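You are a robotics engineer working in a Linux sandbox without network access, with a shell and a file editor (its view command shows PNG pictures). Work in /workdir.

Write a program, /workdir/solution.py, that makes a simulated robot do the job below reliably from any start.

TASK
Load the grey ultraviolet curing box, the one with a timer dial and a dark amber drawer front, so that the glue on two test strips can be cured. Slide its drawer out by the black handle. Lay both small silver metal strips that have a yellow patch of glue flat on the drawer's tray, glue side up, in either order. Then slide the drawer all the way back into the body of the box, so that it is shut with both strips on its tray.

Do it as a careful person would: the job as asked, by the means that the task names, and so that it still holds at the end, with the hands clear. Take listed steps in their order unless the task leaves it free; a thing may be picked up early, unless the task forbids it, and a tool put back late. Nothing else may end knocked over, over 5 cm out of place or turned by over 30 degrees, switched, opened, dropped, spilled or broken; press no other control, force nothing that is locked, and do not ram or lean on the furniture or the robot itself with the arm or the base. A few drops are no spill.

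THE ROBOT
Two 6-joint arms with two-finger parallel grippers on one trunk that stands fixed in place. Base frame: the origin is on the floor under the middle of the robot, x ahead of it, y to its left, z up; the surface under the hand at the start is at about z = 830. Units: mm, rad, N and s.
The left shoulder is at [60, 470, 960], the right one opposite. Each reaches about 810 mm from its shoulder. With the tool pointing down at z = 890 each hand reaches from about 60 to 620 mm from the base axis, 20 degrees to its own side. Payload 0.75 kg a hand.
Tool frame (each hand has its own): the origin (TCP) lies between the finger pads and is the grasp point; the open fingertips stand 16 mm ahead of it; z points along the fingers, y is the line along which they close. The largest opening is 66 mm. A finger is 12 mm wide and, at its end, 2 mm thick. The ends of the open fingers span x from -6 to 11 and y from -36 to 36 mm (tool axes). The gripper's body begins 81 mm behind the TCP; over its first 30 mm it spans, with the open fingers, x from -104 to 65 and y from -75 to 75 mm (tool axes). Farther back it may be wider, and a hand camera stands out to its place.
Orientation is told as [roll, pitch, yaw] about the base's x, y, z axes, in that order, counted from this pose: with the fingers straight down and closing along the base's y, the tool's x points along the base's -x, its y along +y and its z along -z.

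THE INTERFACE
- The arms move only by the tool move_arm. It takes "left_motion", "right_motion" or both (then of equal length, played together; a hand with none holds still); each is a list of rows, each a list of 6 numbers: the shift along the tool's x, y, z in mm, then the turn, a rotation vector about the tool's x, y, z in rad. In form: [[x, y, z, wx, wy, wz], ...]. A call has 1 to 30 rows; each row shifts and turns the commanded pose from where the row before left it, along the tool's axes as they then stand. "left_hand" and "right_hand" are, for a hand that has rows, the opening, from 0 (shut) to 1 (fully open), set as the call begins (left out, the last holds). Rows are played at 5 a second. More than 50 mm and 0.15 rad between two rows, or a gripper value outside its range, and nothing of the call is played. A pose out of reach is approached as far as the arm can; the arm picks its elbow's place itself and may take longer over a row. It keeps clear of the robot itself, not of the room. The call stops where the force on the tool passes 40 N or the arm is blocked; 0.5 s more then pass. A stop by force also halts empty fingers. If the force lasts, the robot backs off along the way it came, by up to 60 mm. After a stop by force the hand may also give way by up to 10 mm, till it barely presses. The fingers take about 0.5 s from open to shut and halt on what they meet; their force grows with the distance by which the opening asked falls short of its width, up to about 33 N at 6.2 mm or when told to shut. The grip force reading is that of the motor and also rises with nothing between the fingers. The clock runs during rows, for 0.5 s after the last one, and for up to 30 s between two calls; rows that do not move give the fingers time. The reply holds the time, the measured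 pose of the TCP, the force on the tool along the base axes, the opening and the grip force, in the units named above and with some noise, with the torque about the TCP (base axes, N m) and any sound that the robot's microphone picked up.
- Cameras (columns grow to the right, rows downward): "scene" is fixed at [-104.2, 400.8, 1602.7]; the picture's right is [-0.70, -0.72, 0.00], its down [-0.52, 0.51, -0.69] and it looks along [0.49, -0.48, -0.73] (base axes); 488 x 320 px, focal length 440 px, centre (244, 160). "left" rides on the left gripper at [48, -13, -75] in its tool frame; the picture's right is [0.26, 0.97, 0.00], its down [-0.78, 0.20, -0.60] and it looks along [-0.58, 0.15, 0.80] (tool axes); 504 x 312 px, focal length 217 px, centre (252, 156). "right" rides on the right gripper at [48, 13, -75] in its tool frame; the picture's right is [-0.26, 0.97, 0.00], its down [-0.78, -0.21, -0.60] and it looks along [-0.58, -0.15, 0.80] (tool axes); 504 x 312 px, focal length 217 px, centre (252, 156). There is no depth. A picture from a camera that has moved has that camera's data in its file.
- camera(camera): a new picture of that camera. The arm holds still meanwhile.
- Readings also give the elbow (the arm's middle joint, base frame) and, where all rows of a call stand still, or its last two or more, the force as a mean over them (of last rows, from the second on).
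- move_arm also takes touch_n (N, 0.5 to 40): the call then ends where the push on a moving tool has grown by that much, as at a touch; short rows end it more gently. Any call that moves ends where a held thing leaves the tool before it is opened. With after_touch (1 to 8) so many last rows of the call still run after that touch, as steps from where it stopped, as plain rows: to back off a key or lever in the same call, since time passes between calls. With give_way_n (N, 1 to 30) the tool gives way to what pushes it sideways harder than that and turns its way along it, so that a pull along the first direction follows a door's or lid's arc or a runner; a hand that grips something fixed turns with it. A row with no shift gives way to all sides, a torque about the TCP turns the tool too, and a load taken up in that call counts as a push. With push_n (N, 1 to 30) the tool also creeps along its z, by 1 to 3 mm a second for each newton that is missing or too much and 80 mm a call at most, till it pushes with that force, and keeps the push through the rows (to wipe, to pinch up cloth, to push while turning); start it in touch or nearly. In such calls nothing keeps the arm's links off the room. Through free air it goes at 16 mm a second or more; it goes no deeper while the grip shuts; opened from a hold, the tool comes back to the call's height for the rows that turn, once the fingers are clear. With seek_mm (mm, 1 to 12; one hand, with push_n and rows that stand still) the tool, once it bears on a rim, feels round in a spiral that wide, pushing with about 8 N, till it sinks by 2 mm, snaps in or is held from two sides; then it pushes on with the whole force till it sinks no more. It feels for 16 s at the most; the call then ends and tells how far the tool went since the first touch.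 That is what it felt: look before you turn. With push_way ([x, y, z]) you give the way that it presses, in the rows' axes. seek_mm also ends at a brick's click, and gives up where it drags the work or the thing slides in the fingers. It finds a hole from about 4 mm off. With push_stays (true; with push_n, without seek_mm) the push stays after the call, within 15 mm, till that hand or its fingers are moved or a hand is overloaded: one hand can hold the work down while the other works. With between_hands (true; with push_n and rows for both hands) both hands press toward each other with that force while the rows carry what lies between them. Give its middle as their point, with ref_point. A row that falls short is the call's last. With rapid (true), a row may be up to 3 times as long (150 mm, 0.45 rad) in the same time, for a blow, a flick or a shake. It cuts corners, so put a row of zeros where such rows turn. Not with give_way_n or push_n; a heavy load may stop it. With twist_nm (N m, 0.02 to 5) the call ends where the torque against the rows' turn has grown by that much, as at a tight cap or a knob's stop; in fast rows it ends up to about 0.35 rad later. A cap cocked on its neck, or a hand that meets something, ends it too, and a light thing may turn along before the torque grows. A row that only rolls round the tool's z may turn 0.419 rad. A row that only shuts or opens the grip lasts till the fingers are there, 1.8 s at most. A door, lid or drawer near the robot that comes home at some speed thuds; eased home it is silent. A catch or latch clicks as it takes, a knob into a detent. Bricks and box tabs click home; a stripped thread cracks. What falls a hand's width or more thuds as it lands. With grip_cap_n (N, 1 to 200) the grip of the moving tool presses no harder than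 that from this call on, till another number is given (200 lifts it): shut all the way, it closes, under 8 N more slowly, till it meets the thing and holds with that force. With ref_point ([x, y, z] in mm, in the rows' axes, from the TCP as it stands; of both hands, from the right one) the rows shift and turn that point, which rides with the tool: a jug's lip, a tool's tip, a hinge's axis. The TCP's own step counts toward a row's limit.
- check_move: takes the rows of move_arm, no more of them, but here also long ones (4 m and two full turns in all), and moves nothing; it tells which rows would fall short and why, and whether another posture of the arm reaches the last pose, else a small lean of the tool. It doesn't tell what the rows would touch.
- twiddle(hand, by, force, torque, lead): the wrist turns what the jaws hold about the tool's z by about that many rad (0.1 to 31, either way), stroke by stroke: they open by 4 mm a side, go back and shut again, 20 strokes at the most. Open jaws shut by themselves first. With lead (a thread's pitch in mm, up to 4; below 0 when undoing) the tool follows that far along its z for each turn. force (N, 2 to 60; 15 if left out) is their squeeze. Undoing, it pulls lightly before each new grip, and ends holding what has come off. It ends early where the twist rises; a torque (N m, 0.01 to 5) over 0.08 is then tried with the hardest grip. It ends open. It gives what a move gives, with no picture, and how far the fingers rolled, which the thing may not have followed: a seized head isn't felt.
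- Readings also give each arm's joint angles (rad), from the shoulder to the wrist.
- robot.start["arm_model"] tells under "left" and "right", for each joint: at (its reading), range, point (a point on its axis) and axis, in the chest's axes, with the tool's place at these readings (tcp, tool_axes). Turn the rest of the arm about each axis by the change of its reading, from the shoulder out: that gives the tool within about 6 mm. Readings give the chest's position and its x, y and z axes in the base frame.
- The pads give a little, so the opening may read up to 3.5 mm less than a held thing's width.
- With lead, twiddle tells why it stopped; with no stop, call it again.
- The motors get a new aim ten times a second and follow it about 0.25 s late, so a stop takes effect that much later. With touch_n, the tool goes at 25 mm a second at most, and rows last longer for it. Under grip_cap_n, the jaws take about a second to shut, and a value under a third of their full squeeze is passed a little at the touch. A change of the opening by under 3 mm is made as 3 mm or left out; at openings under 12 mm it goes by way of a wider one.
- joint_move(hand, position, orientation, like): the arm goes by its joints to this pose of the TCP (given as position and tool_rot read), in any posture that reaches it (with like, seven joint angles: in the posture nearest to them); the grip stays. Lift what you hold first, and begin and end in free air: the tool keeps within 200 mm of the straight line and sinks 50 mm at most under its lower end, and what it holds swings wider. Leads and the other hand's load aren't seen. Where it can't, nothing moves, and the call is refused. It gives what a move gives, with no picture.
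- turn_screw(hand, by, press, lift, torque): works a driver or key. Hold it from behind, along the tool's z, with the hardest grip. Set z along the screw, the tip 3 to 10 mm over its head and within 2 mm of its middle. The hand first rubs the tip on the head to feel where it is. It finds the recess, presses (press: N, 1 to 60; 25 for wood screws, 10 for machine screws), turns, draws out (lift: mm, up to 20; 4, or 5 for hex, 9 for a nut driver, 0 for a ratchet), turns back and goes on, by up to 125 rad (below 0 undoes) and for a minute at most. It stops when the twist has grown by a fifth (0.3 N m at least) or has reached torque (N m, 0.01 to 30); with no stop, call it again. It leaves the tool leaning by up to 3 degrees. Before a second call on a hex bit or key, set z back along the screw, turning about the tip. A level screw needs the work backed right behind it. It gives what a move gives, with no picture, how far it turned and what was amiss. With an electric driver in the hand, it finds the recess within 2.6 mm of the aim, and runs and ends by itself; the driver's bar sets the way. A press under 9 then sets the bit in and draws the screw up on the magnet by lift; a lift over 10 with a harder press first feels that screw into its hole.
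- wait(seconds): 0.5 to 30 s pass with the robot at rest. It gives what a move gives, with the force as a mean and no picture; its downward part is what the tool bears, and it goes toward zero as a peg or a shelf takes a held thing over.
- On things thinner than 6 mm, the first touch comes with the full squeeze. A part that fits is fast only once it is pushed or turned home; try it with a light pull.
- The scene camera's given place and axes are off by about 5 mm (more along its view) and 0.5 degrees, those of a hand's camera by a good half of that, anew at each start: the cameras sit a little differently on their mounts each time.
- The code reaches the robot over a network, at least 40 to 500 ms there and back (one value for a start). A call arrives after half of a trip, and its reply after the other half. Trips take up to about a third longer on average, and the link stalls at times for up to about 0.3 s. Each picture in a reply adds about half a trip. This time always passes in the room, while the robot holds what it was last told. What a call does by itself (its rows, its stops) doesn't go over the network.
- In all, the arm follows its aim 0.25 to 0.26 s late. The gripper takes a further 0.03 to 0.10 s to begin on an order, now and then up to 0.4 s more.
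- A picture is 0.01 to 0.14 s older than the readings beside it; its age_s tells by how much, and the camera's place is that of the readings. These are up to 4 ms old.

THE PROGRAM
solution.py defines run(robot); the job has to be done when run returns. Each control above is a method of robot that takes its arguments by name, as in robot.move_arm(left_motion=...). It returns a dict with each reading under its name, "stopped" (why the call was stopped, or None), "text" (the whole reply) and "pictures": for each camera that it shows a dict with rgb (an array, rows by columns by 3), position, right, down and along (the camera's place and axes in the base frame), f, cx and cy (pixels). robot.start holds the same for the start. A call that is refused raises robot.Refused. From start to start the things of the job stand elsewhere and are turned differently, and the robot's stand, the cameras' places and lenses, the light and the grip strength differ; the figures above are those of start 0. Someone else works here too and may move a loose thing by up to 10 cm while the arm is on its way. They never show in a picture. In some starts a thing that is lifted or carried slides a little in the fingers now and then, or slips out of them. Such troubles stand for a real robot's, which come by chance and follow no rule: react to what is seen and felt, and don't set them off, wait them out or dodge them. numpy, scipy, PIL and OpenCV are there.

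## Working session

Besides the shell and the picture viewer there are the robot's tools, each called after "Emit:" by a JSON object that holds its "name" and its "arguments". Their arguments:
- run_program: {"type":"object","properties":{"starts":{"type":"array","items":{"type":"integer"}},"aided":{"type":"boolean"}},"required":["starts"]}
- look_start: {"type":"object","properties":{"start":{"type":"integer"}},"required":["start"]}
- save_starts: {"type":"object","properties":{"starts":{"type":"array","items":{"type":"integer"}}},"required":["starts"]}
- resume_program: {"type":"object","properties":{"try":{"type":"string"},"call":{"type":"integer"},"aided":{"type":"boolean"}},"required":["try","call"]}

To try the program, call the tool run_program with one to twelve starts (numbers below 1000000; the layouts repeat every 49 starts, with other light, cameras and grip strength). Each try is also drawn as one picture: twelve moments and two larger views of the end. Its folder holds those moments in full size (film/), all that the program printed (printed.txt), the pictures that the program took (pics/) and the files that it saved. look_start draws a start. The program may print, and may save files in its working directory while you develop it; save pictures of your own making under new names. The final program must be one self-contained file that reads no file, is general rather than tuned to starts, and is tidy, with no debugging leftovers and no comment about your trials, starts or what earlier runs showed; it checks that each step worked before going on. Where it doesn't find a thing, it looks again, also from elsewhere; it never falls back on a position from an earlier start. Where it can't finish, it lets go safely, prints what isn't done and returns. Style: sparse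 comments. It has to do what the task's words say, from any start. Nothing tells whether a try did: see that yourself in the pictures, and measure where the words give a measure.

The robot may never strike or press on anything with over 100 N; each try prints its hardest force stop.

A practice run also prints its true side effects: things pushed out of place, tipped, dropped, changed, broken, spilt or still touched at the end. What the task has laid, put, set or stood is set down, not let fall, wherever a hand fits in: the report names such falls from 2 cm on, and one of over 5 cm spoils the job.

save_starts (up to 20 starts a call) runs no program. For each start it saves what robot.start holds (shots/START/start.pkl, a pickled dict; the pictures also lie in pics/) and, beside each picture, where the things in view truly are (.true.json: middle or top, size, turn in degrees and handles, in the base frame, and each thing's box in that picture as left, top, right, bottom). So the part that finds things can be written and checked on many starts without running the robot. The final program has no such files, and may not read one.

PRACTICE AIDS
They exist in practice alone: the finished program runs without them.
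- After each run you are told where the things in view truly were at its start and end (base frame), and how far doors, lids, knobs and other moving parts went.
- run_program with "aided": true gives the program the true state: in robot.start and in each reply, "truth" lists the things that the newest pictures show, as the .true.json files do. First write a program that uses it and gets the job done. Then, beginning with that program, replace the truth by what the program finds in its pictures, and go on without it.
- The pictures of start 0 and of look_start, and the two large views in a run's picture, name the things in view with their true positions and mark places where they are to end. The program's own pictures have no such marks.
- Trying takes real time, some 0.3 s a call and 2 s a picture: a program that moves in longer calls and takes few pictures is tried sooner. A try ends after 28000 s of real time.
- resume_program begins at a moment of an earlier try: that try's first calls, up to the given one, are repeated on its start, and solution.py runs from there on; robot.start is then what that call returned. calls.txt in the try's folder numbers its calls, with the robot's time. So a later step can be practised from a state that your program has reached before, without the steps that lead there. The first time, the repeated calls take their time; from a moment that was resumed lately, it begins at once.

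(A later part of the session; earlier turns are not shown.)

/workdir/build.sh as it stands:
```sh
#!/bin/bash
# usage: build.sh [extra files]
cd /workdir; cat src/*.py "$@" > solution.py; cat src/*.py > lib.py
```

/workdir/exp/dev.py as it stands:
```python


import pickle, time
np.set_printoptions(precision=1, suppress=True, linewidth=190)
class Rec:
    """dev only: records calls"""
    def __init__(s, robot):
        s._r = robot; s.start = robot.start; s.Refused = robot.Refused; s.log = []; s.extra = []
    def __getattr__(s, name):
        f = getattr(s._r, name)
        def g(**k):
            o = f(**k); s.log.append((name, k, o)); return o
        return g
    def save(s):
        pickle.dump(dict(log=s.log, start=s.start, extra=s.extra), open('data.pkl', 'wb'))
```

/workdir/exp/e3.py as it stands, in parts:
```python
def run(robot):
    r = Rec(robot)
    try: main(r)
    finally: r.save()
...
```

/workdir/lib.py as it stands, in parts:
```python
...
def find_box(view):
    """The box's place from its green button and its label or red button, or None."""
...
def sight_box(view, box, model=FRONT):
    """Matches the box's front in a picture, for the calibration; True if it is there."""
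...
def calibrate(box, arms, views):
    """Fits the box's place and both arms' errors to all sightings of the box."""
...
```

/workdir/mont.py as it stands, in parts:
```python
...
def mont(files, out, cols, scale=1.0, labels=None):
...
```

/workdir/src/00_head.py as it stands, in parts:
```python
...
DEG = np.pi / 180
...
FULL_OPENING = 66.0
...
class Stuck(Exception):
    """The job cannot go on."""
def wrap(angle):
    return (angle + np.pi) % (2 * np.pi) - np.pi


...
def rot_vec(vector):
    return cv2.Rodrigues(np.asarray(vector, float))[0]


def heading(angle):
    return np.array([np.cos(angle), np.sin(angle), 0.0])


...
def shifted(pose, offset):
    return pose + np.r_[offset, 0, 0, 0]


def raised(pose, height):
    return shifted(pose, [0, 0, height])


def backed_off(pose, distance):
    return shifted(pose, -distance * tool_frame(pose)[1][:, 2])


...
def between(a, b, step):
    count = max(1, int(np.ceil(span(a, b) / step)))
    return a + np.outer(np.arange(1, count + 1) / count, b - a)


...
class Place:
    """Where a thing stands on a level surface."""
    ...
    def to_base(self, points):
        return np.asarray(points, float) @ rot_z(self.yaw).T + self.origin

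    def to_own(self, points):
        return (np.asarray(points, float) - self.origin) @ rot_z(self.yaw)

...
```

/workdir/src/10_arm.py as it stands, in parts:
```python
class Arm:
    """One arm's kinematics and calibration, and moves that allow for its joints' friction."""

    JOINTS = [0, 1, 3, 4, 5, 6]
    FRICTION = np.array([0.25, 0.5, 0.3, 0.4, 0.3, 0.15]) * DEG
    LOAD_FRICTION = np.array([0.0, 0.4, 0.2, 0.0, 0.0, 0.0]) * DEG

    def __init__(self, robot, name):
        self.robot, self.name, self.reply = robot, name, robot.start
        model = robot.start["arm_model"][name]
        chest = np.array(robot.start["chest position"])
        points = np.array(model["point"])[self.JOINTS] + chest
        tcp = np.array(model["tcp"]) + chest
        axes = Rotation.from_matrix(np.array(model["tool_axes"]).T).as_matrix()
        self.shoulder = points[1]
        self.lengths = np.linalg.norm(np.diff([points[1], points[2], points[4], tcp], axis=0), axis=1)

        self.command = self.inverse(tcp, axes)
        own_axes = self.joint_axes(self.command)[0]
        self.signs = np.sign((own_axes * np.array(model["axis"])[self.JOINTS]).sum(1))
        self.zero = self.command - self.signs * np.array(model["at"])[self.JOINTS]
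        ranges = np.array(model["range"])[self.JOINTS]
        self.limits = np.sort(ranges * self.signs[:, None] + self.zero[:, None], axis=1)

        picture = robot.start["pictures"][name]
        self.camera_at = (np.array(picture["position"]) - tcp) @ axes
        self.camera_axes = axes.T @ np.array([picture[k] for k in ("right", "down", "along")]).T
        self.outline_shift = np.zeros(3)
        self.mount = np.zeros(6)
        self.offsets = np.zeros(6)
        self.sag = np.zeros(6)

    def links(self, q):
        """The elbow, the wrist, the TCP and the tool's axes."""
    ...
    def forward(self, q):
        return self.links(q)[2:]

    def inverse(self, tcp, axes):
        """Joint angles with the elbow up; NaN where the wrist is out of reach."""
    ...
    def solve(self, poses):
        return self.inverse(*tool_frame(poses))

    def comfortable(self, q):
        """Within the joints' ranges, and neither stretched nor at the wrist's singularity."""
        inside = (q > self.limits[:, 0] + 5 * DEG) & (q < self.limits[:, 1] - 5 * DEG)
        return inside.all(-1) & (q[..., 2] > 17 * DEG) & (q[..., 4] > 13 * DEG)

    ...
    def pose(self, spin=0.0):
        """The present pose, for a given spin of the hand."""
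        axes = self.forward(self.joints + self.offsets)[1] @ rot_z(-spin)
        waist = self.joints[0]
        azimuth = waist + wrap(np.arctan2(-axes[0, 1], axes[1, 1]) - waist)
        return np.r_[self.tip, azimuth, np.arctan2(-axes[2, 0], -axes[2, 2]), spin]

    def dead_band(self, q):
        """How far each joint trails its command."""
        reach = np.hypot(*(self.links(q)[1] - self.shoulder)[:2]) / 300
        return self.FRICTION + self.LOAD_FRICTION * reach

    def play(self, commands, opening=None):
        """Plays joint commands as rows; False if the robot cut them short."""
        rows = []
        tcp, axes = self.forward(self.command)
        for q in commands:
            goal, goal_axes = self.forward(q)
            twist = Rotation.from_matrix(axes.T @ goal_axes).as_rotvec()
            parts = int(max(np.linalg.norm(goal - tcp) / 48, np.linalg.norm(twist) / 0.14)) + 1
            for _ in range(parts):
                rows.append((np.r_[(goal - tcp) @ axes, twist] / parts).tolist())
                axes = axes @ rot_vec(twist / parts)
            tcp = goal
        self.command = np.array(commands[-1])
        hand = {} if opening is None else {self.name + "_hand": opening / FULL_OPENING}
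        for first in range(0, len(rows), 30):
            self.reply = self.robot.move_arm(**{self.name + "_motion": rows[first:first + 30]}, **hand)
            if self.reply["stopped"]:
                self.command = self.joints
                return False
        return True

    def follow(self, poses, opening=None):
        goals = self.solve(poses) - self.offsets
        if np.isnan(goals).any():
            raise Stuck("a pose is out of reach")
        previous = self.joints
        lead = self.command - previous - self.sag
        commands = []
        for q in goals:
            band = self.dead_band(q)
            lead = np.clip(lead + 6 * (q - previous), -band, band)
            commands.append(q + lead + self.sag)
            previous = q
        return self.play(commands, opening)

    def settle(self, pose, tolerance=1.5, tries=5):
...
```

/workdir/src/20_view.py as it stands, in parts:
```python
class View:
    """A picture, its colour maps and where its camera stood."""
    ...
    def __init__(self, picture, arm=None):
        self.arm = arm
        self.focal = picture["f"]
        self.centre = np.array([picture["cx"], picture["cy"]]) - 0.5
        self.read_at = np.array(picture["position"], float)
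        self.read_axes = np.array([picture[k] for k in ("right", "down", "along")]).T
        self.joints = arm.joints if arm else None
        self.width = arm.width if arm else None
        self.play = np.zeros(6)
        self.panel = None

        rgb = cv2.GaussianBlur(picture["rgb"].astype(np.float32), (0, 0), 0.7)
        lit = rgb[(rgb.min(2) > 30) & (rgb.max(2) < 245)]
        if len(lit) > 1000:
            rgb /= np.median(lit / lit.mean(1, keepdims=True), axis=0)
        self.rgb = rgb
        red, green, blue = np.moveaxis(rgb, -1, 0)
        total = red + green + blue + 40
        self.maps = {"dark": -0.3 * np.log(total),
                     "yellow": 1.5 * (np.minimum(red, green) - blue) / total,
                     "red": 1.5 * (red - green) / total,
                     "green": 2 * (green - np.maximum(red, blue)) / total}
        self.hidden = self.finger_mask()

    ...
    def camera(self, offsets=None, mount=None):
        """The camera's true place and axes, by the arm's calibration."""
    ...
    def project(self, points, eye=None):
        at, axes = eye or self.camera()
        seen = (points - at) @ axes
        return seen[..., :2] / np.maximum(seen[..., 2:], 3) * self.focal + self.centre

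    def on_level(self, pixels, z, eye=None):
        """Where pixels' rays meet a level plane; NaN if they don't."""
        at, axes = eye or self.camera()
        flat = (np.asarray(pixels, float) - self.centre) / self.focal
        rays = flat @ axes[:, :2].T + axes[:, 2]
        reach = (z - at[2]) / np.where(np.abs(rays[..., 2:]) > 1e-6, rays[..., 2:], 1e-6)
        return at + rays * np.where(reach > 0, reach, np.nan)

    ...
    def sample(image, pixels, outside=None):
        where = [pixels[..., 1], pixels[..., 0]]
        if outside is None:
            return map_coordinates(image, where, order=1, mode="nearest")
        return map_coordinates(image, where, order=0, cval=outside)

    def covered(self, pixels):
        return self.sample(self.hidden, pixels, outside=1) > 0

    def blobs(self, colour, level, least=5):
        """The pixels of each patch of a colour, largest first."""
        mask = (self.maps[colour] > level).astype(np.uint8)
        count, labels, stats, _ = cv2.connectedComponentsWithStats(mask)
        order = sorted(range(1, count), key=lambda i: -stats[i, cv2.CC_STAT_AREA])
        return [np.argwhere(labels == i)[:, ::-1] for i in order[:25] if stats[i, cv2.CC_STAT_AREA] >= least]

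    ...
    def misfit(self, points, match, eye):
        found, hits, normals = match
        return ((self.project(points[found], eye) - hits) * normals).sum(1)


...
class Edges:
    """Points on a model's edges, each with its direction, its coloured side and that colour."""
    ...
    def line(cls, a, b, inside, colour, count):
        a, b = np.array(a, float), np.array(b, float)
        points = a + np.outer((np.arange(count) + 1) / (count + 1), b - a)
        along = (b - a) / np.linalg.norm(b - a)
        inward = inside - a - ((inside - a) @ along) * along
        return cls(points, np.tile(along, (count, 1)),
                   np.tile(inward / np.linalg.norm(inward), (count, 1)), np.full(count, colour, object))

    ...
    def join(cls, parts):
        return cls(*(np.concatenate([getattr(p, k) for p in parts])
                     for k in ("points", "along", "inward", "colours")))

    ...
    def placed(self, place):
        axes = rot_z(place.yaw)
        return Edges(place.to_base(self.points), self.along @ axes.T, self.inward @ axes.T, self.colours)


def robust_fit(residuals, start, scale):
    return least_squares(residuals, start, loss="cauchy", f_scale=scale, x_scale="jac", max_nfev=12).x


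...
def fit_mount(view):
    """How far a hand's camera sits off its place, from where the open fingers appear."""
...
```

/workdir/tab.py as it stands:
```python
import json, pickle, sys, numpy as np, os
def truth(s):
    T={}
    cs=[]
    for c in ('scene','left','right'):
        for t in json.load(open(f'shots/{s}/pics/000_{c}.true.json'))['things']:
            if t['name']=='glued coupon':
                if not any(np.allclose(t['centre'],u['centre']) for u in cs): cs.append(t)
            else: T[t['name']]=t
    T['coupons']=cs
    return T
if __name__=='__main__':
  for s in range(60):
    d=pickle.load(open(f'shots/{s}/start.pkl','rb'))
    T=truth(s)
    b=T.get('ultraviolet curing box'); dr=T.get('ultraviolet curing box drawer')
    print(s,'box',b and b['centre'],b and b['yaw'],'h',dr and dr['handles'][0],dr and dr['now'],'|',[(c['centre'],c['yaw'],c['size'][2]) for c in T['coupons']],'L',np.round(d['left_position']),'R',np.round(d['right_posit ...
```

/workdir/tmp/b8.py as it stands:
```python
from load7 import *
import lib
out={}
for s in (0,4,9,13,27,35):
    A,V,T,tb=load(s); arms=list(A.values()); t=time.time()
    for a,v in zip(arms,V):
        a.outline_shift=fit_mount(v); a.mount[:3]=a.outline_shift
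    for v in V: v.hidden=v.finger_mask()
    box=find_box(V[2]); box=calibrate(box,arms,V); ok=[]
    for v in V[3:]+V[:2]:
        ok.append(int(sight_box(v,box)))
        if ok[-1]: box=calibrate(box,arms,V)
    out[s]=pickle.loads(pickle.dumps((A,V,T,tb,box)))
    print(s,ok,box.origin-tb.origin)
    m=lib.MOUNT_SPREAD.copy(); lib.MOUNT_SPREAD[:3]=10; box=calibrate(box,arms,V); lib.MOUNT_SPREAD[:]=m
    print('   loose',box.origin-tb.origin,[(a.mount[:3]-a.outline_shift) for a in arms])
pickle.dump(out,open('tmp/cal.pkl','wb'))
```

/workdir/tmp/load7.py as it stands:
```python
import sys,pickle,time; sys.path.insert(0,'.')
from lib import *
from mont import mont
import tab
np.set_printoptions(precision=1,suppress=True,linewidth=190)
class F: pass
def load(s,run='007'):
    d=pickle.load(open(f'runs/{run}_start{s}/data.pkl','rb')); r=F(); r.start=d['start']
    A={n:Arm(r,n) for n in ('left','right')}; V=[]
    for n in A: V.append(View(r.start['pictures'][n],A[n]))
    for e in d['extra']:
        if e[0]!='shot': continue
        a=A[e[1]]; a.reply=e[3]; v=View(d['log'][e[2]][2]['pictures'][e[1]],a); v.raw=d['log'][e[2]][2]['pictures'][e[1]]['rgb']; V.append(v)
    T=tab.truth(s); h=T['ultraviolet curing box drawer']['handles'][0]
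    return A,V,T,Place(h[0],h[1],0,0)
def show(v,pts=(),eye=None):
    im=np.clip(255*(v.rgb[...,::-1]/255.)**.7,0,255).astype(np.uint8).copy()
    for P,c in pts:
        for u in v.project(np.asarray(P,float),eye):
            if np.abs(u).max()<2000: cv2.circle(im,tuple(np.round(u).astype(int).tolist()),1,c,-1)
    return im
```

View /workdir/tmp/m.png

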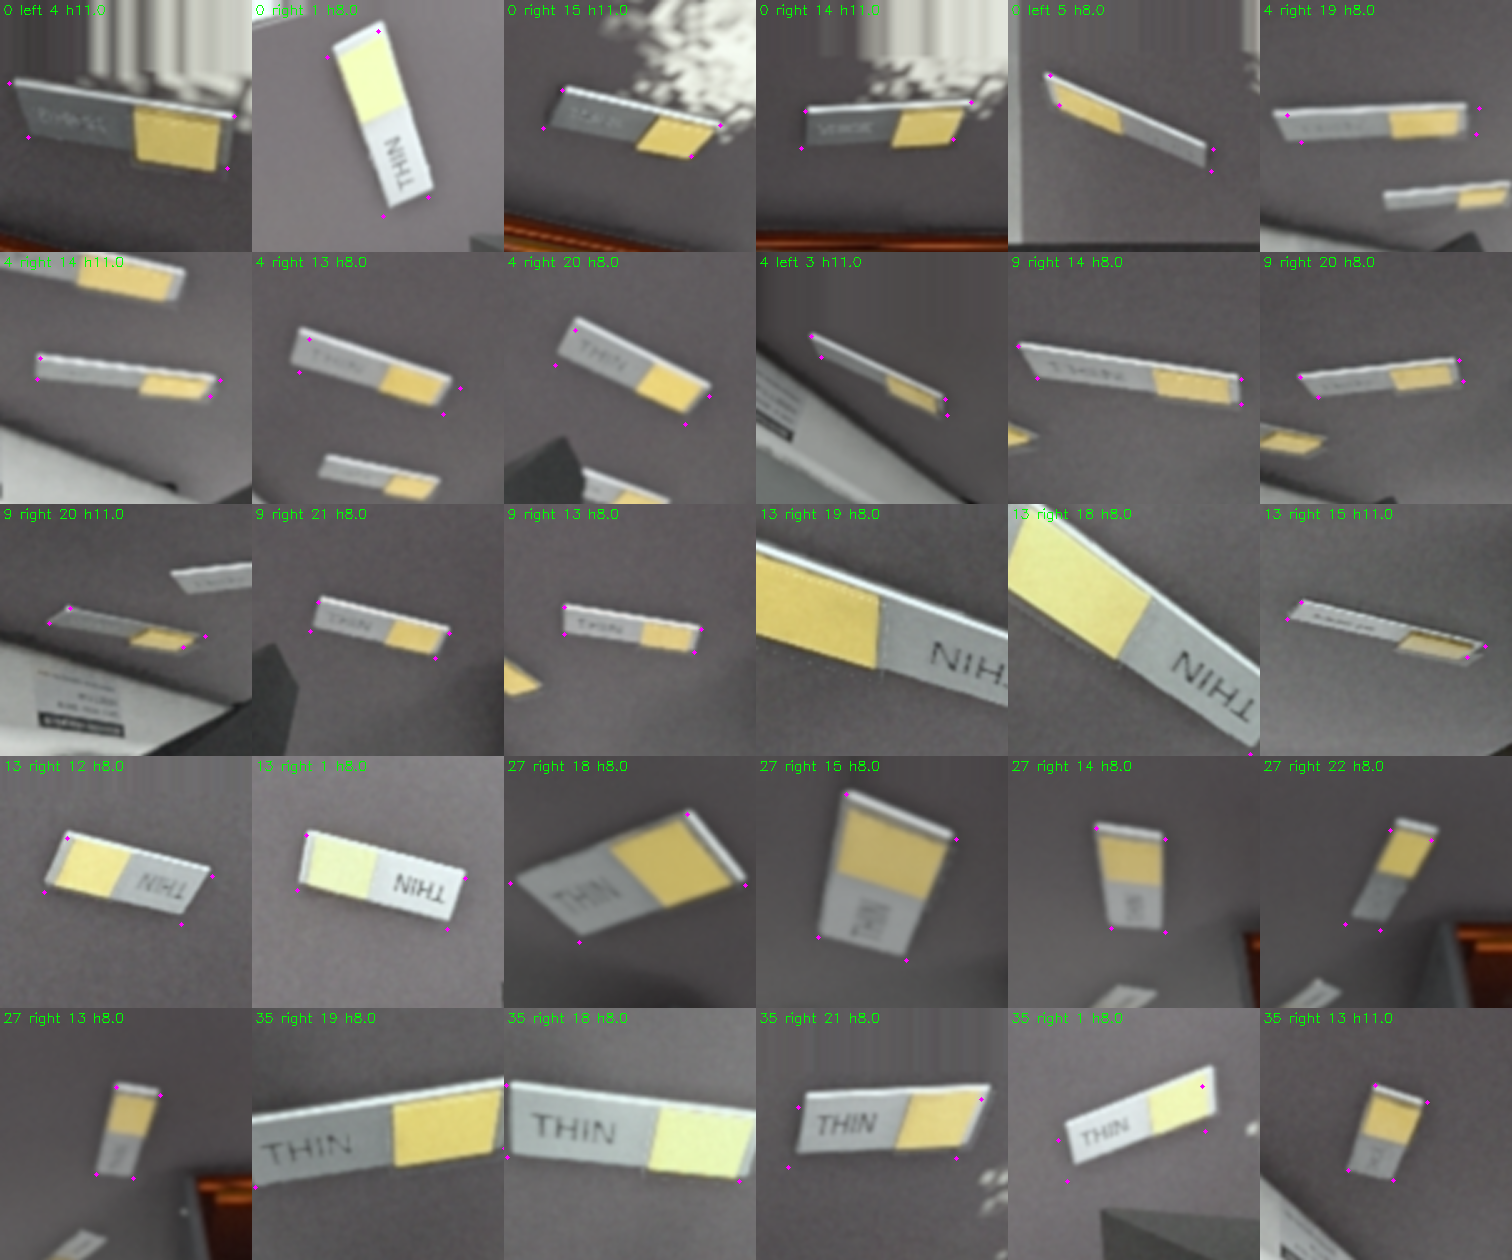

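```bash
cd /workdir && cat > src/40_strip.py <<'E'


# A strip's own x runs along it, toward the glue.
STRIP_HALF = np.array([40.0, 12.5])
STRIP_THICKNESS = 3.5
GLUE_MIDDLE = np.array([20.0, 0.0, 5.0])


def slab_outline(eye, x0, x1, half, z0, z1, colour, counts):
    """The outline of a flat block: its lower edge on the sides that face the eye, else its upper."""
    corners = np.array([(x0, -half, 0), (x1, -half, 0), (x1, half, 0), (x0, half, 0)])
    facing = (eye[1] < -half, eye[0] > x1, eye[1] > half, eye[0] < x0)
    parts = []
    for a, b, near, count in zip(corners, np.roll(corners, -1, 0), facing, counts):
        lift = np.array([0, 0, z0 if near else z1])
        parts.append(Edges.line(a + lift, b + lift, corners.mean(0) + lift, colour, count))
    return Edges.join(parts)


def strip_edges(eye, shade):
    length, half = STRIP_HALF
    return Edges.join([slab_outline(eye, -length, length, half, 0, STRIP_THICKNESS, shade, (14, 4, 14, 6)),
                       slab_outline(eye, 5, 35, 11, STRIP_THICKNESS, STRIP_THICKNESS + 2.5, "yellow", (6, 5, 6, 5))])


def glue_patches(view, level):
    """The middles of yellow patches that would be of the glue's size if they lay on this level."""
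    eye = view.camera()
    patches = []
    for blob in view.blobs("yellow", 0.085, least=8):
        points = view.on_level(blob, level + GLUE_MIDDLE[2], eye)
        if np.isnan(points).any():
            continue
        spread = np.sqrt(12 * np.linalg.eigvalsh(np.cov(points[:, :2].T)).clip(0))
        if 11 < spread[0] < 40 and 20 < spread[1] < 60 and np.linalg.norm(points.mean(0) - eye[0]) < 1300:
            patches.append(points.mean(0))
    return patches


def fit_strip(view, guess, shade, radii):
    """Fits a strip's outline from a guess; its place and the share of its edges that fit."""
    eye = view.camera()
    start = x = np.array([guess.x, guess.y, guess.z, guess.yaw])
    for radius in radii:
        model = strip_edges(Place(*x).to_own(eye[0]), shade)
        match = view.match(model.placed(Place(*x)), eye, radius, least=0.025)
        prior = radius / 4 / np.array([8, 8, 1.0, 0.15])
        x = robust_fit(lambda v: np.r_[view.misfit(Place(*v).to_base(model.points), match, eye), (v - start) * prior],
                       x, radius / 4)
    points = Place(*x).to_base(model.points)
    good = match[0].copy()
    good[good] = np.abs(view.misfit(points, match, eye)) < 1.3
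    seen = ~view.covered(view.project(points, eye))
    bare, glue = seen & (model.points[:, 0] < 0), seen & (model.colours == "yellow")
    if bare.sum() < 6 or glue.sum() < 8:
        return Place(*x), 0.0
    return Place(*x), min(good[bare].mean() + 0.2, good[glue].mean()) * good.sum() / len(good) ** 0.5 / seen.sum() ** 0.5


def strip_at(view, patch, level, shades=("light",)):
    """The strip whose glue is at this point, with the quality of its fit."""
    eye = view.camera()
    guesses = []
    for yaw in np.arange(0, 360, 8) * DEG:
        place = Place(*(patch - GLUE_MIDDLE[0] * heading(yaw))[:2], level, yaw)
        edges = strip_edges(place.to_own(eye[0]), "light").placed(place)
        pixels = [view.project(edges.points + k * edges.inward, eye) for k in (3.5, -3.5)]
        seen = ~view.covered(pixels[0]) & ~view.covered(pixels[1])
        for shade in shades:
            steps = np.where(edges.colours == "yellow", *(
                view.sample(view.maps[c], pixels[0]) - view.sample(view.maps[c], pixels[1]) for c in ("yellow", shade)))
            guesses.append((steps[seen].clip(-0.1, 0.1).sum(), place, shade))
    guesses.sort(key=lambda g: -g[0])
    picked = []
    for _, place, shade in guesses:
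        if len(picked) < 3 and all(abs(wrap(place.yaw - p.yaw)) > 0.4 or s != shade for p, s in picked):
            picked.append((place, shade))
    scale = view.focal / np.linalg.norm(patch - eye[0])
    radii = np.maximum(np.round(np.array([5, 3, 1.5]) * scale), 2)
    return max((fit_strip(view, place, shade, radii) for place, shade in picked), key=lambda fit: fit[1])
E
python - <<'E'
p='src/20_view.py'; s=open(p).read()
s=s.replace('''"dark": -0.3 * np.log(total),
''','''"dark": -0.3 * np.log(total),
                     "light": 0.3 * np.log(total),
''')
open(p,'w').write(s)
E
./build.sh; python tmp/b8.py >/dev/null; cat > tmp/b10.py <<'E'
from load7 import *
out=pickle.load(open('tmp/cal.pkl','rb'))
ims=[];lab=[];E=[];t=time.time();n=0
for s in out:
    A,V,T,tb,box=out[s]
    P=[Place(*box.to_base(tb.to_own([*c['centre'][:2],830])),np.radians(c['yaw'])+box.yaw) for c in T['coupons']]
    for i,v in enumerate(V):
        hit=set()
        for g in glue_patches(v,830):
            p,q=strip_at(v,g,830); n+=1
            d=[np.linalg.norm(t_.to_base(GLUE_MIDDLE)-g) for t_ in P]; k=np.argmin(d); dist=np.linalg.norm(g-v.camera()[0])
            e=np.r_[P[k].to_own(p.origin),np.degrees(wrap(p.yaw-P[k].yaw))]
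            true=d[k]<45
            if true: hit.add(k); E.append(np.r_[e,q,dist])
            if (true and (q<.5 or abs(e[3])>8)) or (not true and q>.3):
                print(s,i,true,e,'%.2f'%q,round(dist))
                m=v.project(g).round(); im=show(v,[(p.to_base(strip_edges(p.to_own(v.camera()[0]),'light').points)[::2],(255,0,255))])
                ims.append(cv2.resize(cv2.getRectSubPix(im,(101,101),tuple(m)),None,fx=2,fy=2,interpolation=cv2.INTER_CUBIC)); lab.append(f'{s} {i} {true} {q:.2f}')
        for k in set((0,1))-hit:
            u=v.project(P[k].to_base([(0,-15,5),(40,15,5),(0,15,5),(40,-15,5)]))
            if not v.covered(u).any():
                print('missed',s,i,k); ims.append(cv2.resize(cv2.getRectSubPix(show(v),(101,101),tuple(u.mean(0))),None,fx=2,fy=2)); lab.append(f'{s} {i} missed')
E=np.array(E); print(len(E),n,(time.time()-t)/n); G=E[E[:,4]>=.5]; print(len(G),G.mean(0),G.std(0)); G=G[G[:,5]<280]; print(len(G),G.mean(0),G.std(0))
mont(ims[:42],'tmp/m.png',7,1,lab)
E
python tmp/b10.py
```

```text
0 0 True [  39.6   21.6    0.  -137.2] 0.00 420
0 2 False [ -23.5 -168.1   -0.1   40.7] 0.35 482
0 2 False [-178.5 -262.1   -0.    94.8] 0.61 610
0 3 False [-151.1 -203.5   14.5 -115.9] 0.54 565
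0 4 True [ 1.2 -1.5  0.6 -1.6] 0.34 233
0 5 True [-2.1  1.3 -1.8 -1.4] 0.39 325
0 7 False [-133.6 -159.8   25.4 -107.6] 0.55 493
0 8 True [ 0.4  0.5  0.4 -3.3] 0.44 233
0 9 True [  8.   18.2   0.1 -50.7] 0.00 150
0 9 False [-181.7 -241.8    0.  -112.2] 0.49 440
0 10 False [-151.  -201.    16.4 -119.9] 0.76 543
0 11 True [ 0.1  1.1  0.4 -7.3] 0.47 328
0 14 True [ 3.1 -7.8 -4.7 -1.7] 0.48 317
0 14 False [-168.6 -228.2   -0.2 -102.4] 0.33 520
0 15 True [ 4.7 -5.5 -4.  -1. ] 0.37 283
0 17 True [ 5.6 -3.1 -4.6 -2.3] 0.45 317
0 18 True [ 4.4 -4.2 -0.6 -6.3] 0.00 278
0 21 True [ 20.5  17.8   0.  -68.6] 0.00 397
4 5 True [ -7.1   5.7   0.2 -15.6] 0.43 624
4 6 False [ 178.7   17.8    0.1 -151.5] 0.44 464
4 8 True [ -2.7  -0.4   1.1 -18.8] 0.72 497
4 10 True [ -4.1  -3.1   0.1 -16.3] 0.73 525
4 15 False [565.   -2.3   0.7  90.3] 0.41 694
4 16 False [ 553.   148.     0.4 -164.3] 0.32 625
4 16 False [471.6 184.1   0.1 -31.4] 0.36 600
4 20 True [  26.5   27.8   19.4 -178.8] 0.12 391
9 3 True [-5.3 14.3  6.4 -7.2] 0.39 573
9 4 True [  39.5   -2.    -0.1 -178.9] 0.09 374
9 5 True [ 33.3 -15.4   0.9 137.7] 0.59 658
9 6 True [  0.   -0.1   0.2 -24.8] 0.76 631
9 9 True [-2.4 -1.6 -0.3 -8.8] 0.64 467
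9 10 True [ 30.4 -25.4   0.2 101. ] 0.47 546
9 14 True [ 43.2  -5.9   0.3 172.1] 0.14 428
9 15 True [ 39.9  -2.2   0.  172.9] 0.06 286
9 18 True [  4.9  14.7   0.  -47.4] 0.00 363
13 3 True [  34.7  103.6   38.1 -135. ] 0.48 565
13 4 True [ -1.9  16.5   0.  -68.3] 0.00 487
13 5 True [ 13.8 -13.3   0.   41.7] 0.00 513
13 5 True [  63.6   98.5   34.2 -138.3] 0.86 601
13 6 False [  50.2  154.8    0.1 -165.1] 0.40 463
13 6 True [ -3.5 -15.4   0.4  88.8] 0.50 592
13 7 True [  20.2   17.3   -0.1 -129.2] 0.43 484
13 8 True [ 22.4  20.4   0.  -86.3] 0.00 339
13 8 True [  31.3   91.1   31.2 -132.8] 0.71 508
13 9 True [29.  63.  25.1 93.6] 0.45 442
13 10 True [  28.5   85.4   30.7 -133.7] 0.56 542
13 11 True [ -7.9  28.3   0.  -68.3] 0.00 577
13 15 False [270.7 175.9   0.1 -43.4] 0.32 461
13 16 False [ 400.4  198.5    0.1 -106.5] 0.39 567
27 0 True [  3.9 -13.7   0.   37.1] 0.00 622
27 2 False [-159.8  405.3   -0.1  104.1] 0.40 755
missed 27 3 1
27 4 True [ 4.8  0.1  0.2 -1.3] 0.00 493
27 4 False [202.1 352.2   0.3  42.7] 0.44 797
27 5 True [ 1.8 -0.1 -0.4 -9.1] 0.59 490
missed 27 5 1
missed 27 6 1
missed 27 8 1
missed 27 9 1
missed 27 10 1
27 12 True [  52.5   -4.    -0.1 -179.1] 0.08 406
27 12 False [568.6 -50.4   0.3  12.5] 0.31 976
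27 17 True [  9.7 -18.8   0.5  53.9] 0.05 251
27 19 True [ -8.5 -14.1   0.   37.1] 0.00 422
27 20 True [ 13.8 -18.6  -0.   54.7] 0.08 269
35 1 True [ 9.2 -1.1 -0.4  0.6] 0.24 396
35 5 False [ -33.2 -267.4    0.7  -56.7] 0.37 514
35 5 True [ 4.5  2.9 -0.2 -7.8] 0.00 603
35 6 False [  -2.1 -173.4    7.9 -179.7] 0.43 466
35 6 True [-4.  -3.2  0.   8.6] 0.00 372
35 6 True [1.  6.9 0.  5.7] 0.45 571
35 7 False [  -7.  -253.3   13.8  -58. ] 0.40 429
35 8 True [ 1.2  3.4  0.3 -2. ] 0.45 447
35 8 False [  -0.  -288.    23.1   57.2] 0.44 447
35 12 True [ 7.2 -0.5 -4.4 -1.4] 0.24 388
35 15 False [ 433.  -547.2   -0.1  -61.1] 0.40 817
35 16 True [ 43.   -0.9  -4.2 179.9] 0.14 218
35 18 True [ 42.2   0.3   0.  179.5] 0.07 291
35 19 True [ 38.9   1.   -0.1 174.3] 0.06 306
35 20 True [-4.8  6.6 -2.2 -0.7] 0.31 334
35 21 True [4.9 1.7 1.5 0.4] 0.39 324
140 319 0.061647604251730034
97 [  0.9   3.3   0.2  -3.3   0.8 412.6] [  9.6  16.6   6.   29.1   0.2 115.1]
12 [ -0.4   0.1  -1.   -0.3   0.8 212.2] [ 1.7  1.   1.9  0.8  0.1 39.7]
```

View /workdir/tmp/m.png

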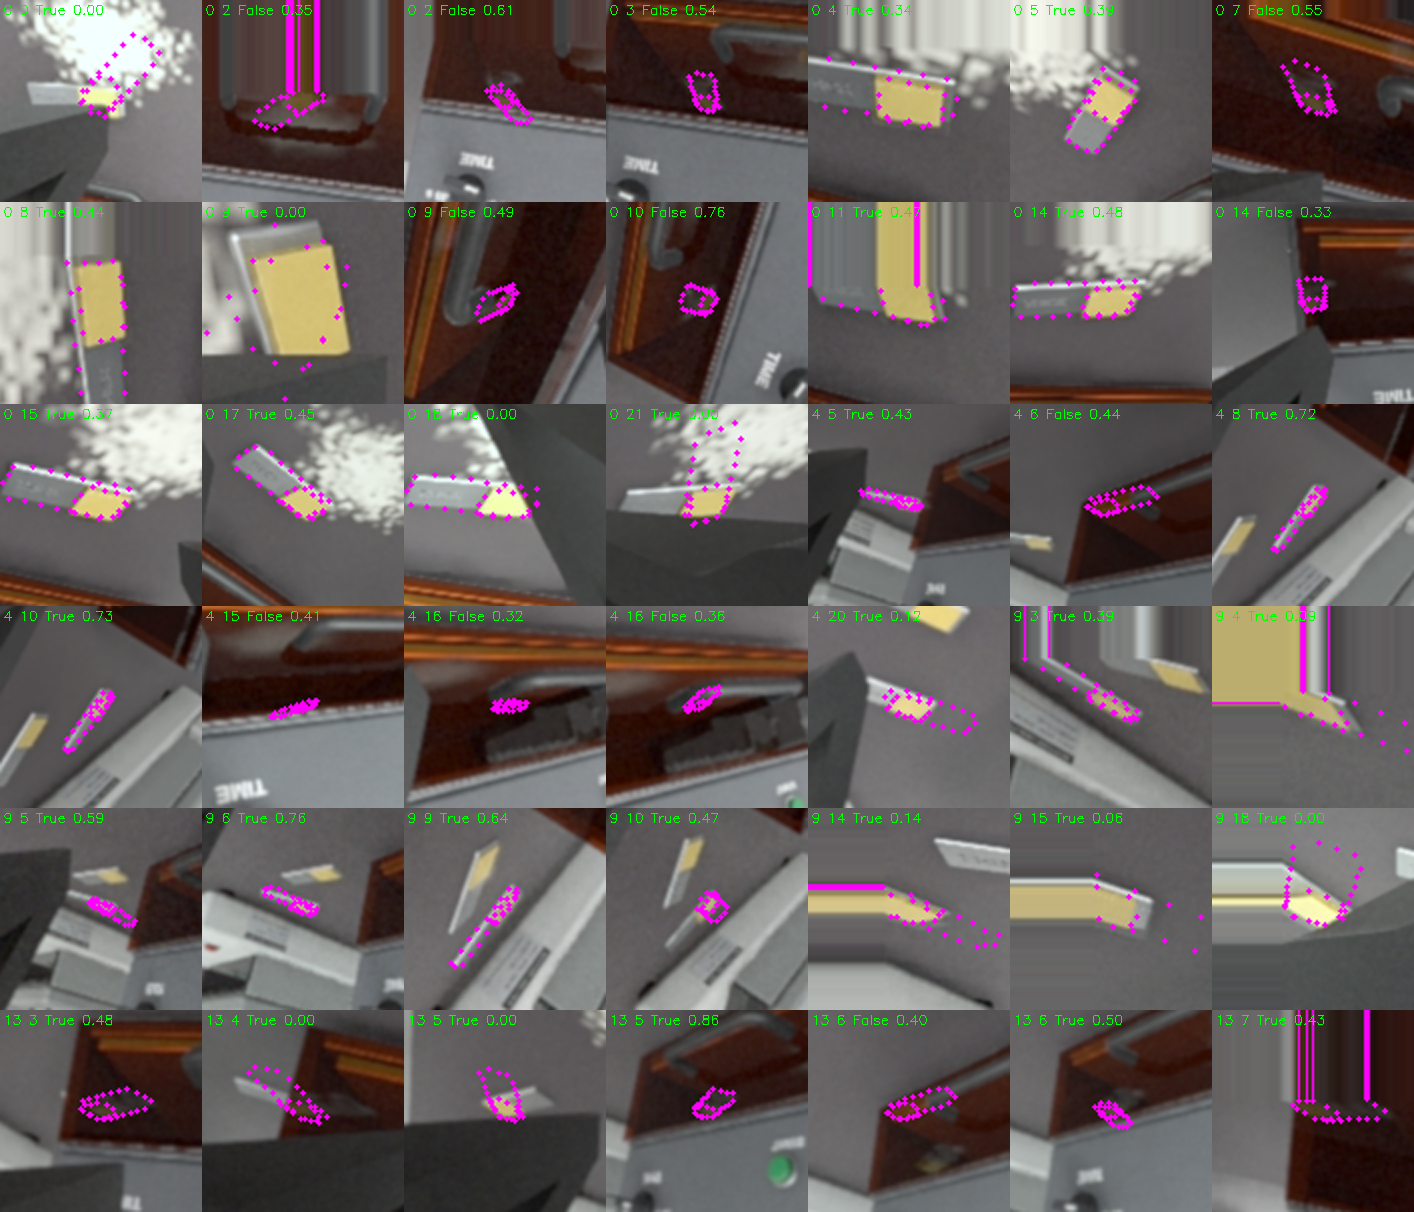

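```bash
cd /workdir && python - <<'E'
p='src/10_arm.py'; s=open(p).read()
s=s.replace('''    FRICTION = np.array([0.25, 0.5, 0.3, 0.4, 0.3, 0.15]) * DEG
    LOAD_FRICTION = np.array([0.0, 0.4, 0.2, 0.0, 0.0, 0.0]) * DEG
''','''    FRICTION = np.array([[-0.2, 0.17, -0.55, -0.3, -0.4, -0.2], [0.2, 0.8, 0.45, 0.35, 0.3, 0.2]]) * DEG
    SHOULDER_LOAD = 1.14 * DEG / 300
''')
s=s.replace("        self.sag = np.zeros(6)\n","        self.doubt = np.full(6, 0.3)\n")
old=s[s.index("    def dead_band"):]
new='''    def dead_band(self, q):
        """How far a command must lead each joint to move it down, and to move it up."""
        low, high = self.FRICTION.copy()
        low[1] -= self.SHOULDER_LOAD * np.hypot(*(self.links(q)[1] - self.shoulder)[:2])
        return low, high

    def play(self, commands, opening=None):
        """Plays joint commands as rows and lets the arm come to rest; False if they were cut short."""
        rows = []
        tcp, axes = self.forward(self.command)
        for q in commands:
            goal, goal_axes = self.forward(q)
            twist = Rotation.from_matrix(axes.T @ goal_axes).as_rotvec()
            parts = int(max(np.linalg.norm(goal - tcp) / 48, np.linalg.norm(twist) / 0.14)) + 1
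            for _ in range(parts):
                rows.append((np.r_[(goal - tcp) @ axes, twist] / parts).tolist())
                axes = axes @ rot_vec(twist / parts)
            tcp = goal
        rows += [[0.0] * 6] * 2
        self.command = np.array(commands[-1])
        hand = {} if opening is None else {self.name + "_hand": opening / FULL_OPENING}
        for first in range(0, len(rows), 30):
            self.reply = self.robot.move_arm(**{self.name + "_motion": rows[first:first + 30]}, **hand)
            if self.reply["stopped"]:
                self.command, self.doubt = self.joints, np.full(6, 20.0)
                return False
        return True

    def follow(self, poses, opening=None, free=True):
        """Moves through poses. A free move also shows where the command stands, which a stop leaves in doubt."""
        goals = self.solve(poses) - self.offsets
        if np.isnan(goals).any():
            raise Stuck("a pose is out of reach")
        previous = start = self.joints if free else self.aim
        lead = self.command - previous
        commands = []
        for q in goals:
            low, high = self.dead_band(q)
            lead = np.clip(lead + 6 * (q - previous), low, high)
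            commands.append(q + lead)
            previous = q
        self.aim = previous
        if not self.play(commands, opening):
            return False
        if free:
            sliding = (np.abs(previous - start) > 2 * DEG) & ((lead == low) | (lead == high))
            gain = sliding * self.doubt / (self.doubt + 1)
            self.command += gain * (self.joints - previous)
            self.doubt = self.doubt * (1 - gain) + 0.04
        return True

    def settle(self, pose, tolerance=1.5, tries=5):
        """Corrects what friction left of a move; False if the robot stopped it."""
        goal = self.solve(pose) - self.offsets
        low, high = self.dead_band(goal)
        for _ in range(tries):
            error = goal - self.joints
            if np.linalg.norm(self.tip - pose[:3]) < tolerance and np.abs(error[3:]).max() < 0.015:
                break
            lead = self.command - self.joints
            pushed = np.where(error > 0, np.maximum(lead, high - 0.1 * DEG), np.minimum(lead, low + 0.1 * DEG))
            moving = np.abs(error) > np.array([1, 1, 1, 3, 3, 6]) * 0.0014
            if not self.play([np.where(moving, goal + pushed, self.command)]):
                return False
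        self.aim = self.joints
        return True

    def grip(self, opening):
        self.play([self.command] * 2, opening)
        return self.width
'''
s=s.replace(old,new).replace("        self.command = self.inverse(tcp, axes)\n","        self.command = self.aim = self.inverse(tcp, axes)\n")
open(p,'w').write(s)
E
cat > exp/e4.py <<'E'
def main(r):
    T = {t['name']: t for t in r.start['truth']}
    h = np.array(T['ultraviolet curing box drawer']['handles'][0]); tb = Place(h[0], h[1], 0, 0)
    L, R = arms = [Arm(r, 'left'), Arm(r, 'right')]
    V = []
    for a in arms:
        a.outline_shift = fit_mount(View(r.start['pictures'][a.name], a)); a.mount[:3] = a.outline_shift
    def go(a, p, step=30, tol=None, op=None):
        path = between(a.pose(), p, step)
        if not a.comfortable(a.solve(path)).all(): print('uncomfortable', a.name, p)
        ok = a.follow(path, op); e = a.tip - p[:3]; n = len(r.log)
        if tol: a.settle(p, tol); print('  go', e, a.tip - p[:3], len(r.log) - n)
    def look(a, tag=None):
        v = View(r.camera(camera=a.name)['pictures'][a.name], a); r.extra.append((tag, v.rgb.astype(np.float16), v.camera(), v.focal, v.hidden)); return v
    def P(x, y, z, az, t, s=0): return box.pose(x, y, z, az * DEG, t * DEG, s * DEG)
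    go(R, np.array([280, -250, 1060, 0, 0, 0.]))
    go(L, np.array([260, 150, 1080, -20 * DEG, 60 * DEG, 0])); V.append(look(L)); box = find_box(V[0]); box = calibrate(box, arms, V)
    go(L, np.array([300, 500, 1080, 0, 0, 0.]))
    for p in [P(-200, -200, 1030, 20, 40), P(-130, -120, 950, 45, 40), P(-150, -150, 950, 75, 25)]:
        go(R, p); V.append(look(R)); print(sight_box(V[-1], box), end=' '); box = calibrate(box, arms, V)
    C = [t for t in T0 if True] if False else None
    def strip_truth():
        c = [t for t in r.log[-1][2]['truth'] if t['name'] == 'glued coupon']; return c
    import json
    def see(guess, tag):
        v = look(R, tag); g = min(glue_patches(v, 830), key=lambda g: np.linalg.norm(g - guess.to_base(GLUE_MIDDLE)))
        p, q = strip_at(v, g, 830); print(' see', guess.to_own(p.origin), np.degrees(wrap(p.yaw - guess.yaw)).round(1), round(q, 2), [(t['centre'], t['yaw']) for t in strip_truth() if np.hypot(t['centre'][0] - p.x, t['centre'][1] - p.y) < 40]); return p
    def touch(p, depth=10):
        go(R, raised(p, 8), 8, 1.2); out = []
        for d in np.arange(5, -depth - .1, -2.5):
            R.follow([raised(p, d)], free=False); out.append(np.r_[d, R.tip - p[:3], R.reply['right_contact_force'][2]])
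        print(' touch', ' '.join('%.0f:(%.1f %.1f %.1f|%.0f)' % tuple(o) for o in out))
    go(R, P(-150, -250, 1000, 20, 20)); v = look(R)
    S = [strip_at(v, g, 830) for g in glue_patches(v, 830)]; S = [p for p, q in S if q > .5 and box.to_own(p.origin)[1] < -200]
    s = min(S, key=lambda p: p.x); print(s)
    def gp(s, tilt, skew=0):
        flip = np.cos(s.yaw - .7) < 0
        az = wrap(s.yaw + np.pi * flip - .7) + .7 + skew * DEG
        p = np.r_[s.to_base([-22 if flip else -15, 0, 0]), az, tilt * DEG, 0]; p[2] = s.z + 4.75 * np.sin(tilt * DEG); return p
    for tilt, skew in ((0, 0), (45, 0), (30, 30), (30, -45)):
        print('tilt', tilt, 'skew', skew)
        go(R, backed_off(gp(s, tilt, skew), 50), op=46 if not skew else 60); s = see(s, 'hover'); p = gp(s, tilt, skew)
        touch(p); print(' width', R.grip(0), R.reply['right_grasp_force']); look(R, 'held')
        go(R, raised(p, 18), 6, 2); print(' lifted', R.width); look(R, 'lifted'); print(' ', [(t['centre'], t['yaw']) for t in strip_truth()])
        p[3] = 35 * DEG; p[:2] = box.to_base([-70, -270, 0])[:2]
        go(R, raised(p, 18), 12, 2); touch(p, 6); R.grip(44); go(R, backed_off(p, 50), 12)
        s = see(Place(*(p[:2] + 18 * heading(p[3])[:2]), 830, p[3]), 'after')
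    for tilt, press in ((40, 6), (40, 12)):
        print('drag', press)
        p = gp(s, tilt, 60); p[2] += 3.5; go(R, backed_off(p, 50), op=0); touch(p, press)
        q = shifted(raised(p, -press), -40 * heading(p[3])); R.follow(between(raised(p, -press), q, 6), free=False); print(' dragged', R.tip - q[:3], R.reply['right_contact_force'], q[:3] - p[:3])
        go(R, raised(q, 40), 10); go(R, backed_off(raised(q, 40), 30), op=50); s = see(s, 'dragged')
E
./build.sh exp/dev.py exp/e4.py
```

```text
(no output)
```

Emit:
{"name": "run_program", "arguments": {"starts": [5], "aided": true}}

```text
start 5: the program crashed; ended at 0 s after 0 calls; force stops 0; side effects: none; picture: runs/008_start5/film.png
truly, at the start (base frame, mm): ultraviolet curing box drawer middle [687.0, 100.0, 867.0], slid to 0.0 (shut 0.0, open 200.0); glued coupon middle [571.0, -138.0, 834.0], turned 58.0 degrees; glued coupon middle [432.0, -182.0, 835.0], turned 110.0 degrees; ultraviolet curing box timer dial middle [590.0, 0.0, 1002.0], turned to 0.0 degrees (shut 0.0, open 160.0); ultraviolet curing box start button middle [597.0, 150.0, 978.0], slid to -0.0 (shut 0.0, open 3.0); ultraviolet curing box power button middle [597.0, 215.0, 978.0], slid to -0.0 (shut 0.0, open 3.0); moisture analyser power button middle [565.0, -350.0, 903.0], slid to -0.0 (shut 0.0, open 3.0)
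truly, at the end (base frame, mm): ultraviolet curing box drawer middle [687.0, 100.0, 867.0], slid to 0.0 (shut 0.0, open 200.0); glued coupon middle [571.0, -138.0, 834.0], turned 58.0 degrees; glued coupon middle [432.0, -182.0, 835.0], turned 110.0 degrees; ultraviolet curing box timer dial middle [590.0, 0.0, 1002.0], turned to 0.0 degrees (shut 0.0, open 160.0); ultraviolet curing box start button middle [597.0, 150.0, 978.0], slid to -0.0 (shut 0.0, open 3.0); ultraviolet curing box power button middle [597.0, 215.0, 978.0], slid to -0.0 (shut 0.0, open 3.0); moisture analyser power button middle [565.0, -350.0, 903.0], slid to -0.0 (shut 0.0, open 3.0)
truly, parts that move: ultraviolet curing box drawer slides from 0 (shut) to 200 (open) mm: 0 at the start, 0 to 0 on the way, 0 at the end; ultraviolet curing box timer dial turns from 0 (shut) to 160 (open) degrees: 0 at the start, 0 to 0 on the way, 0 at the end; ultraviolet curing box start button slides from 0 (shut) to 3 (open) mm: -0 at the start, -0 to -0 on the way, -0 at the end; ultraviolet curing box power button slides from 0 (shut) to 3 (open) mm: -0 at the start, -0 to -0 on the way, -0 at the end; moisture analyser power button slides from 0 (shut) to 3 (open) mm: -0 at the start, -0 to -0 on the way, -0 at the end
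Traceback (most recent call last):
KeyError: 'run'
```

```bash
cd /workdir && cat >> exp/dev.py <<'E'
def run(robot):
    r = Rec(robot)
    try: main(r)
    finally: r.save()
E
python - <<'E'
s=open('exp/dev.py').read(); i=s.index('def run(robot)'); j=s.rindex('def run(robot)')
print(i,j)
E
sed -i "s/^def main(r):/def main(r):/; /C = \[t for t in T0/d" exp/e4.py; ./build.sh exp/dev.py exp/e4.py; grep -n "^def run\|^def main" solution.py
```

```text
523 523
673:def run(robot):
677:def main(r):
```

Emit:
{"name": "run_program", "arguments": {"starts": [5], "aided": true}}

```text
start 5: the program crashed; ended at 20 s after 12 calls; force stops 0; side effects: none; picture: runs/009_start5/film.png
truly, at the start (base frame, mm): ultraviolet curing box drawer middle [687.0, 100.0, 867.0], slid to 0.0 (shut 0.0, open 200.0); glued coupon middle [571.0, -138.0, 834.0], turned 58.0 degrees; glued coupon middle [432.0, -182.0, 835.0], turned 110.0 degrees; ultraviolet curing box timer dial middle [590.0, 0.0, 1002.0], turned to 0.0 degrees (shut 0.0, open 160.0); ultraviolet curing box start button middle [597.0, 150.0, 978.0], slid to -0.0 (shut 0.0, open 3.0); ultraviolet curing box power button middle [597.0, 215.0, 978.0], slid to -0.0 (shut 0.0, open 3.0); moisture analyser power button middle [565.0, -350.0, 903.0], slid to -0.0 (shut 0.0, open 3.0)
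truly, at the end (base frame, mm): ultraviolet curing box drawer middle [687.0, 100.0, 867.0], slid to 0.0 (shut 0.0, open 200.0); glued coupon middle [571.0, -138.0, 834.0], turned 58.0 degrees; glued coupon middle [432.0, -182.0, 835.0], turned 110.0 degrees; ultraviolet curing box timer dial middle [590.0, 0.0, 1002.0], turned to 0.0 degrees (shut 0.0, open 160.0); moisture analyser power button middle [565.0, -350.0, 903.0], slid to -0.0 (shut 0.0, open 3.0); ultraviolet curing box start button middle [597.0, 150.0, 978.0], slid to -0.0 (shut 0.0, open 3.0); moisture analyser lid middle [698.0, -400.0, 964.0], turned to -0.0 degrees (shut 0.0, open 85.0); sheet mould middle [577.0, 460.0, 841.0], turned -90.0 degrees; mould top plate middle [646.0, 460.0, 853.0], turned -90.0 degrees; ultraviolet curing box power button middle [597.0, 215.0, 978.0], slid to -0.0 (shut 0.0, open 3.0); sheet mould middle [577.0, 660.0, 841.0], turned -90.0 degrees; moisture analyser middle [700.0, -400.0, 905.0], turned -90.0 degrees; mould top plate middle [646.0, 660.0, 853.0], turned -90.0 degrees; ultraviolet curing box middle [750.0, 100.0, 945.0], turned -90.0 degrees
truly, parts that move: ultraviolet curing box drawer slides from 0 (shut) to 200 (open) mm: 0 at the start, 0 to 0 on the way, 0 at the end; ultraviolet curing box timer dial turns from 0 (shut) to 160 (open) degrees: 0 at the start, 0 to 0 on the way, 0 at the end; ultraviolet curing box start button slides from 0 (shut) to 3 (open) mm: -0 at the start, -0 to -0 on the way, -0 at the end; ultraviolet curing box power button slides from 0 (shut) to 3 (open) mm: -0 at the start, -0 to -0 on the way, -0 at the end; moisture analyser power button slides from 0 (shut) to 3 (open) mm: -0 at the start, -0 to -0 on the way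, -0 at the end; sixth compounding bench drawer slides from 0 (shut) to 360 (open) mm: 0 at the start, 0 to 0 on the way, 0 at the end; moisture analyser lid turns from 0 (shut) to 85 (open) degrees: -0 at the start, -0 to -0 on the way, -0 at the end
True True True Place(x=np.float64(568.3843397338939), y=np.float64(-140.47603611183516), z=np.float64(829.1294061089578), yaw=np.float64(0.9896867044192599))
tilt 0 skew 0
uncomfortable right [ 560.2 -153.   879.1    1.     0.     0. ]
Traceback (most recent call last):
  File "solution.py", line 675, in run
    try: main(r)
         ~~~~^^^
  File "solution.py", line 717, in main
    go(R, backed_off(gp(s, tilt, skew), 50), op=46 if not skew else 60); s = see(s, 'hover'); p = gp(s, tilt, skew)
    ~~^^^^^^^^^^^^^^^^^^^^^^^^^^^^^^^^^^^^^^^^^^^^^^^^^^^^^^^^^^^^^^^^^
  File "solution.py", line 687, in go
    ok = a.follow(path, op); e = a.tip - p[:3]; n = len(r.log)
  File "solution.py", line 239, in follow
    raise Stuck("a pose is out of reach")
<run_path>.Stuck: a pose is out of reach
```

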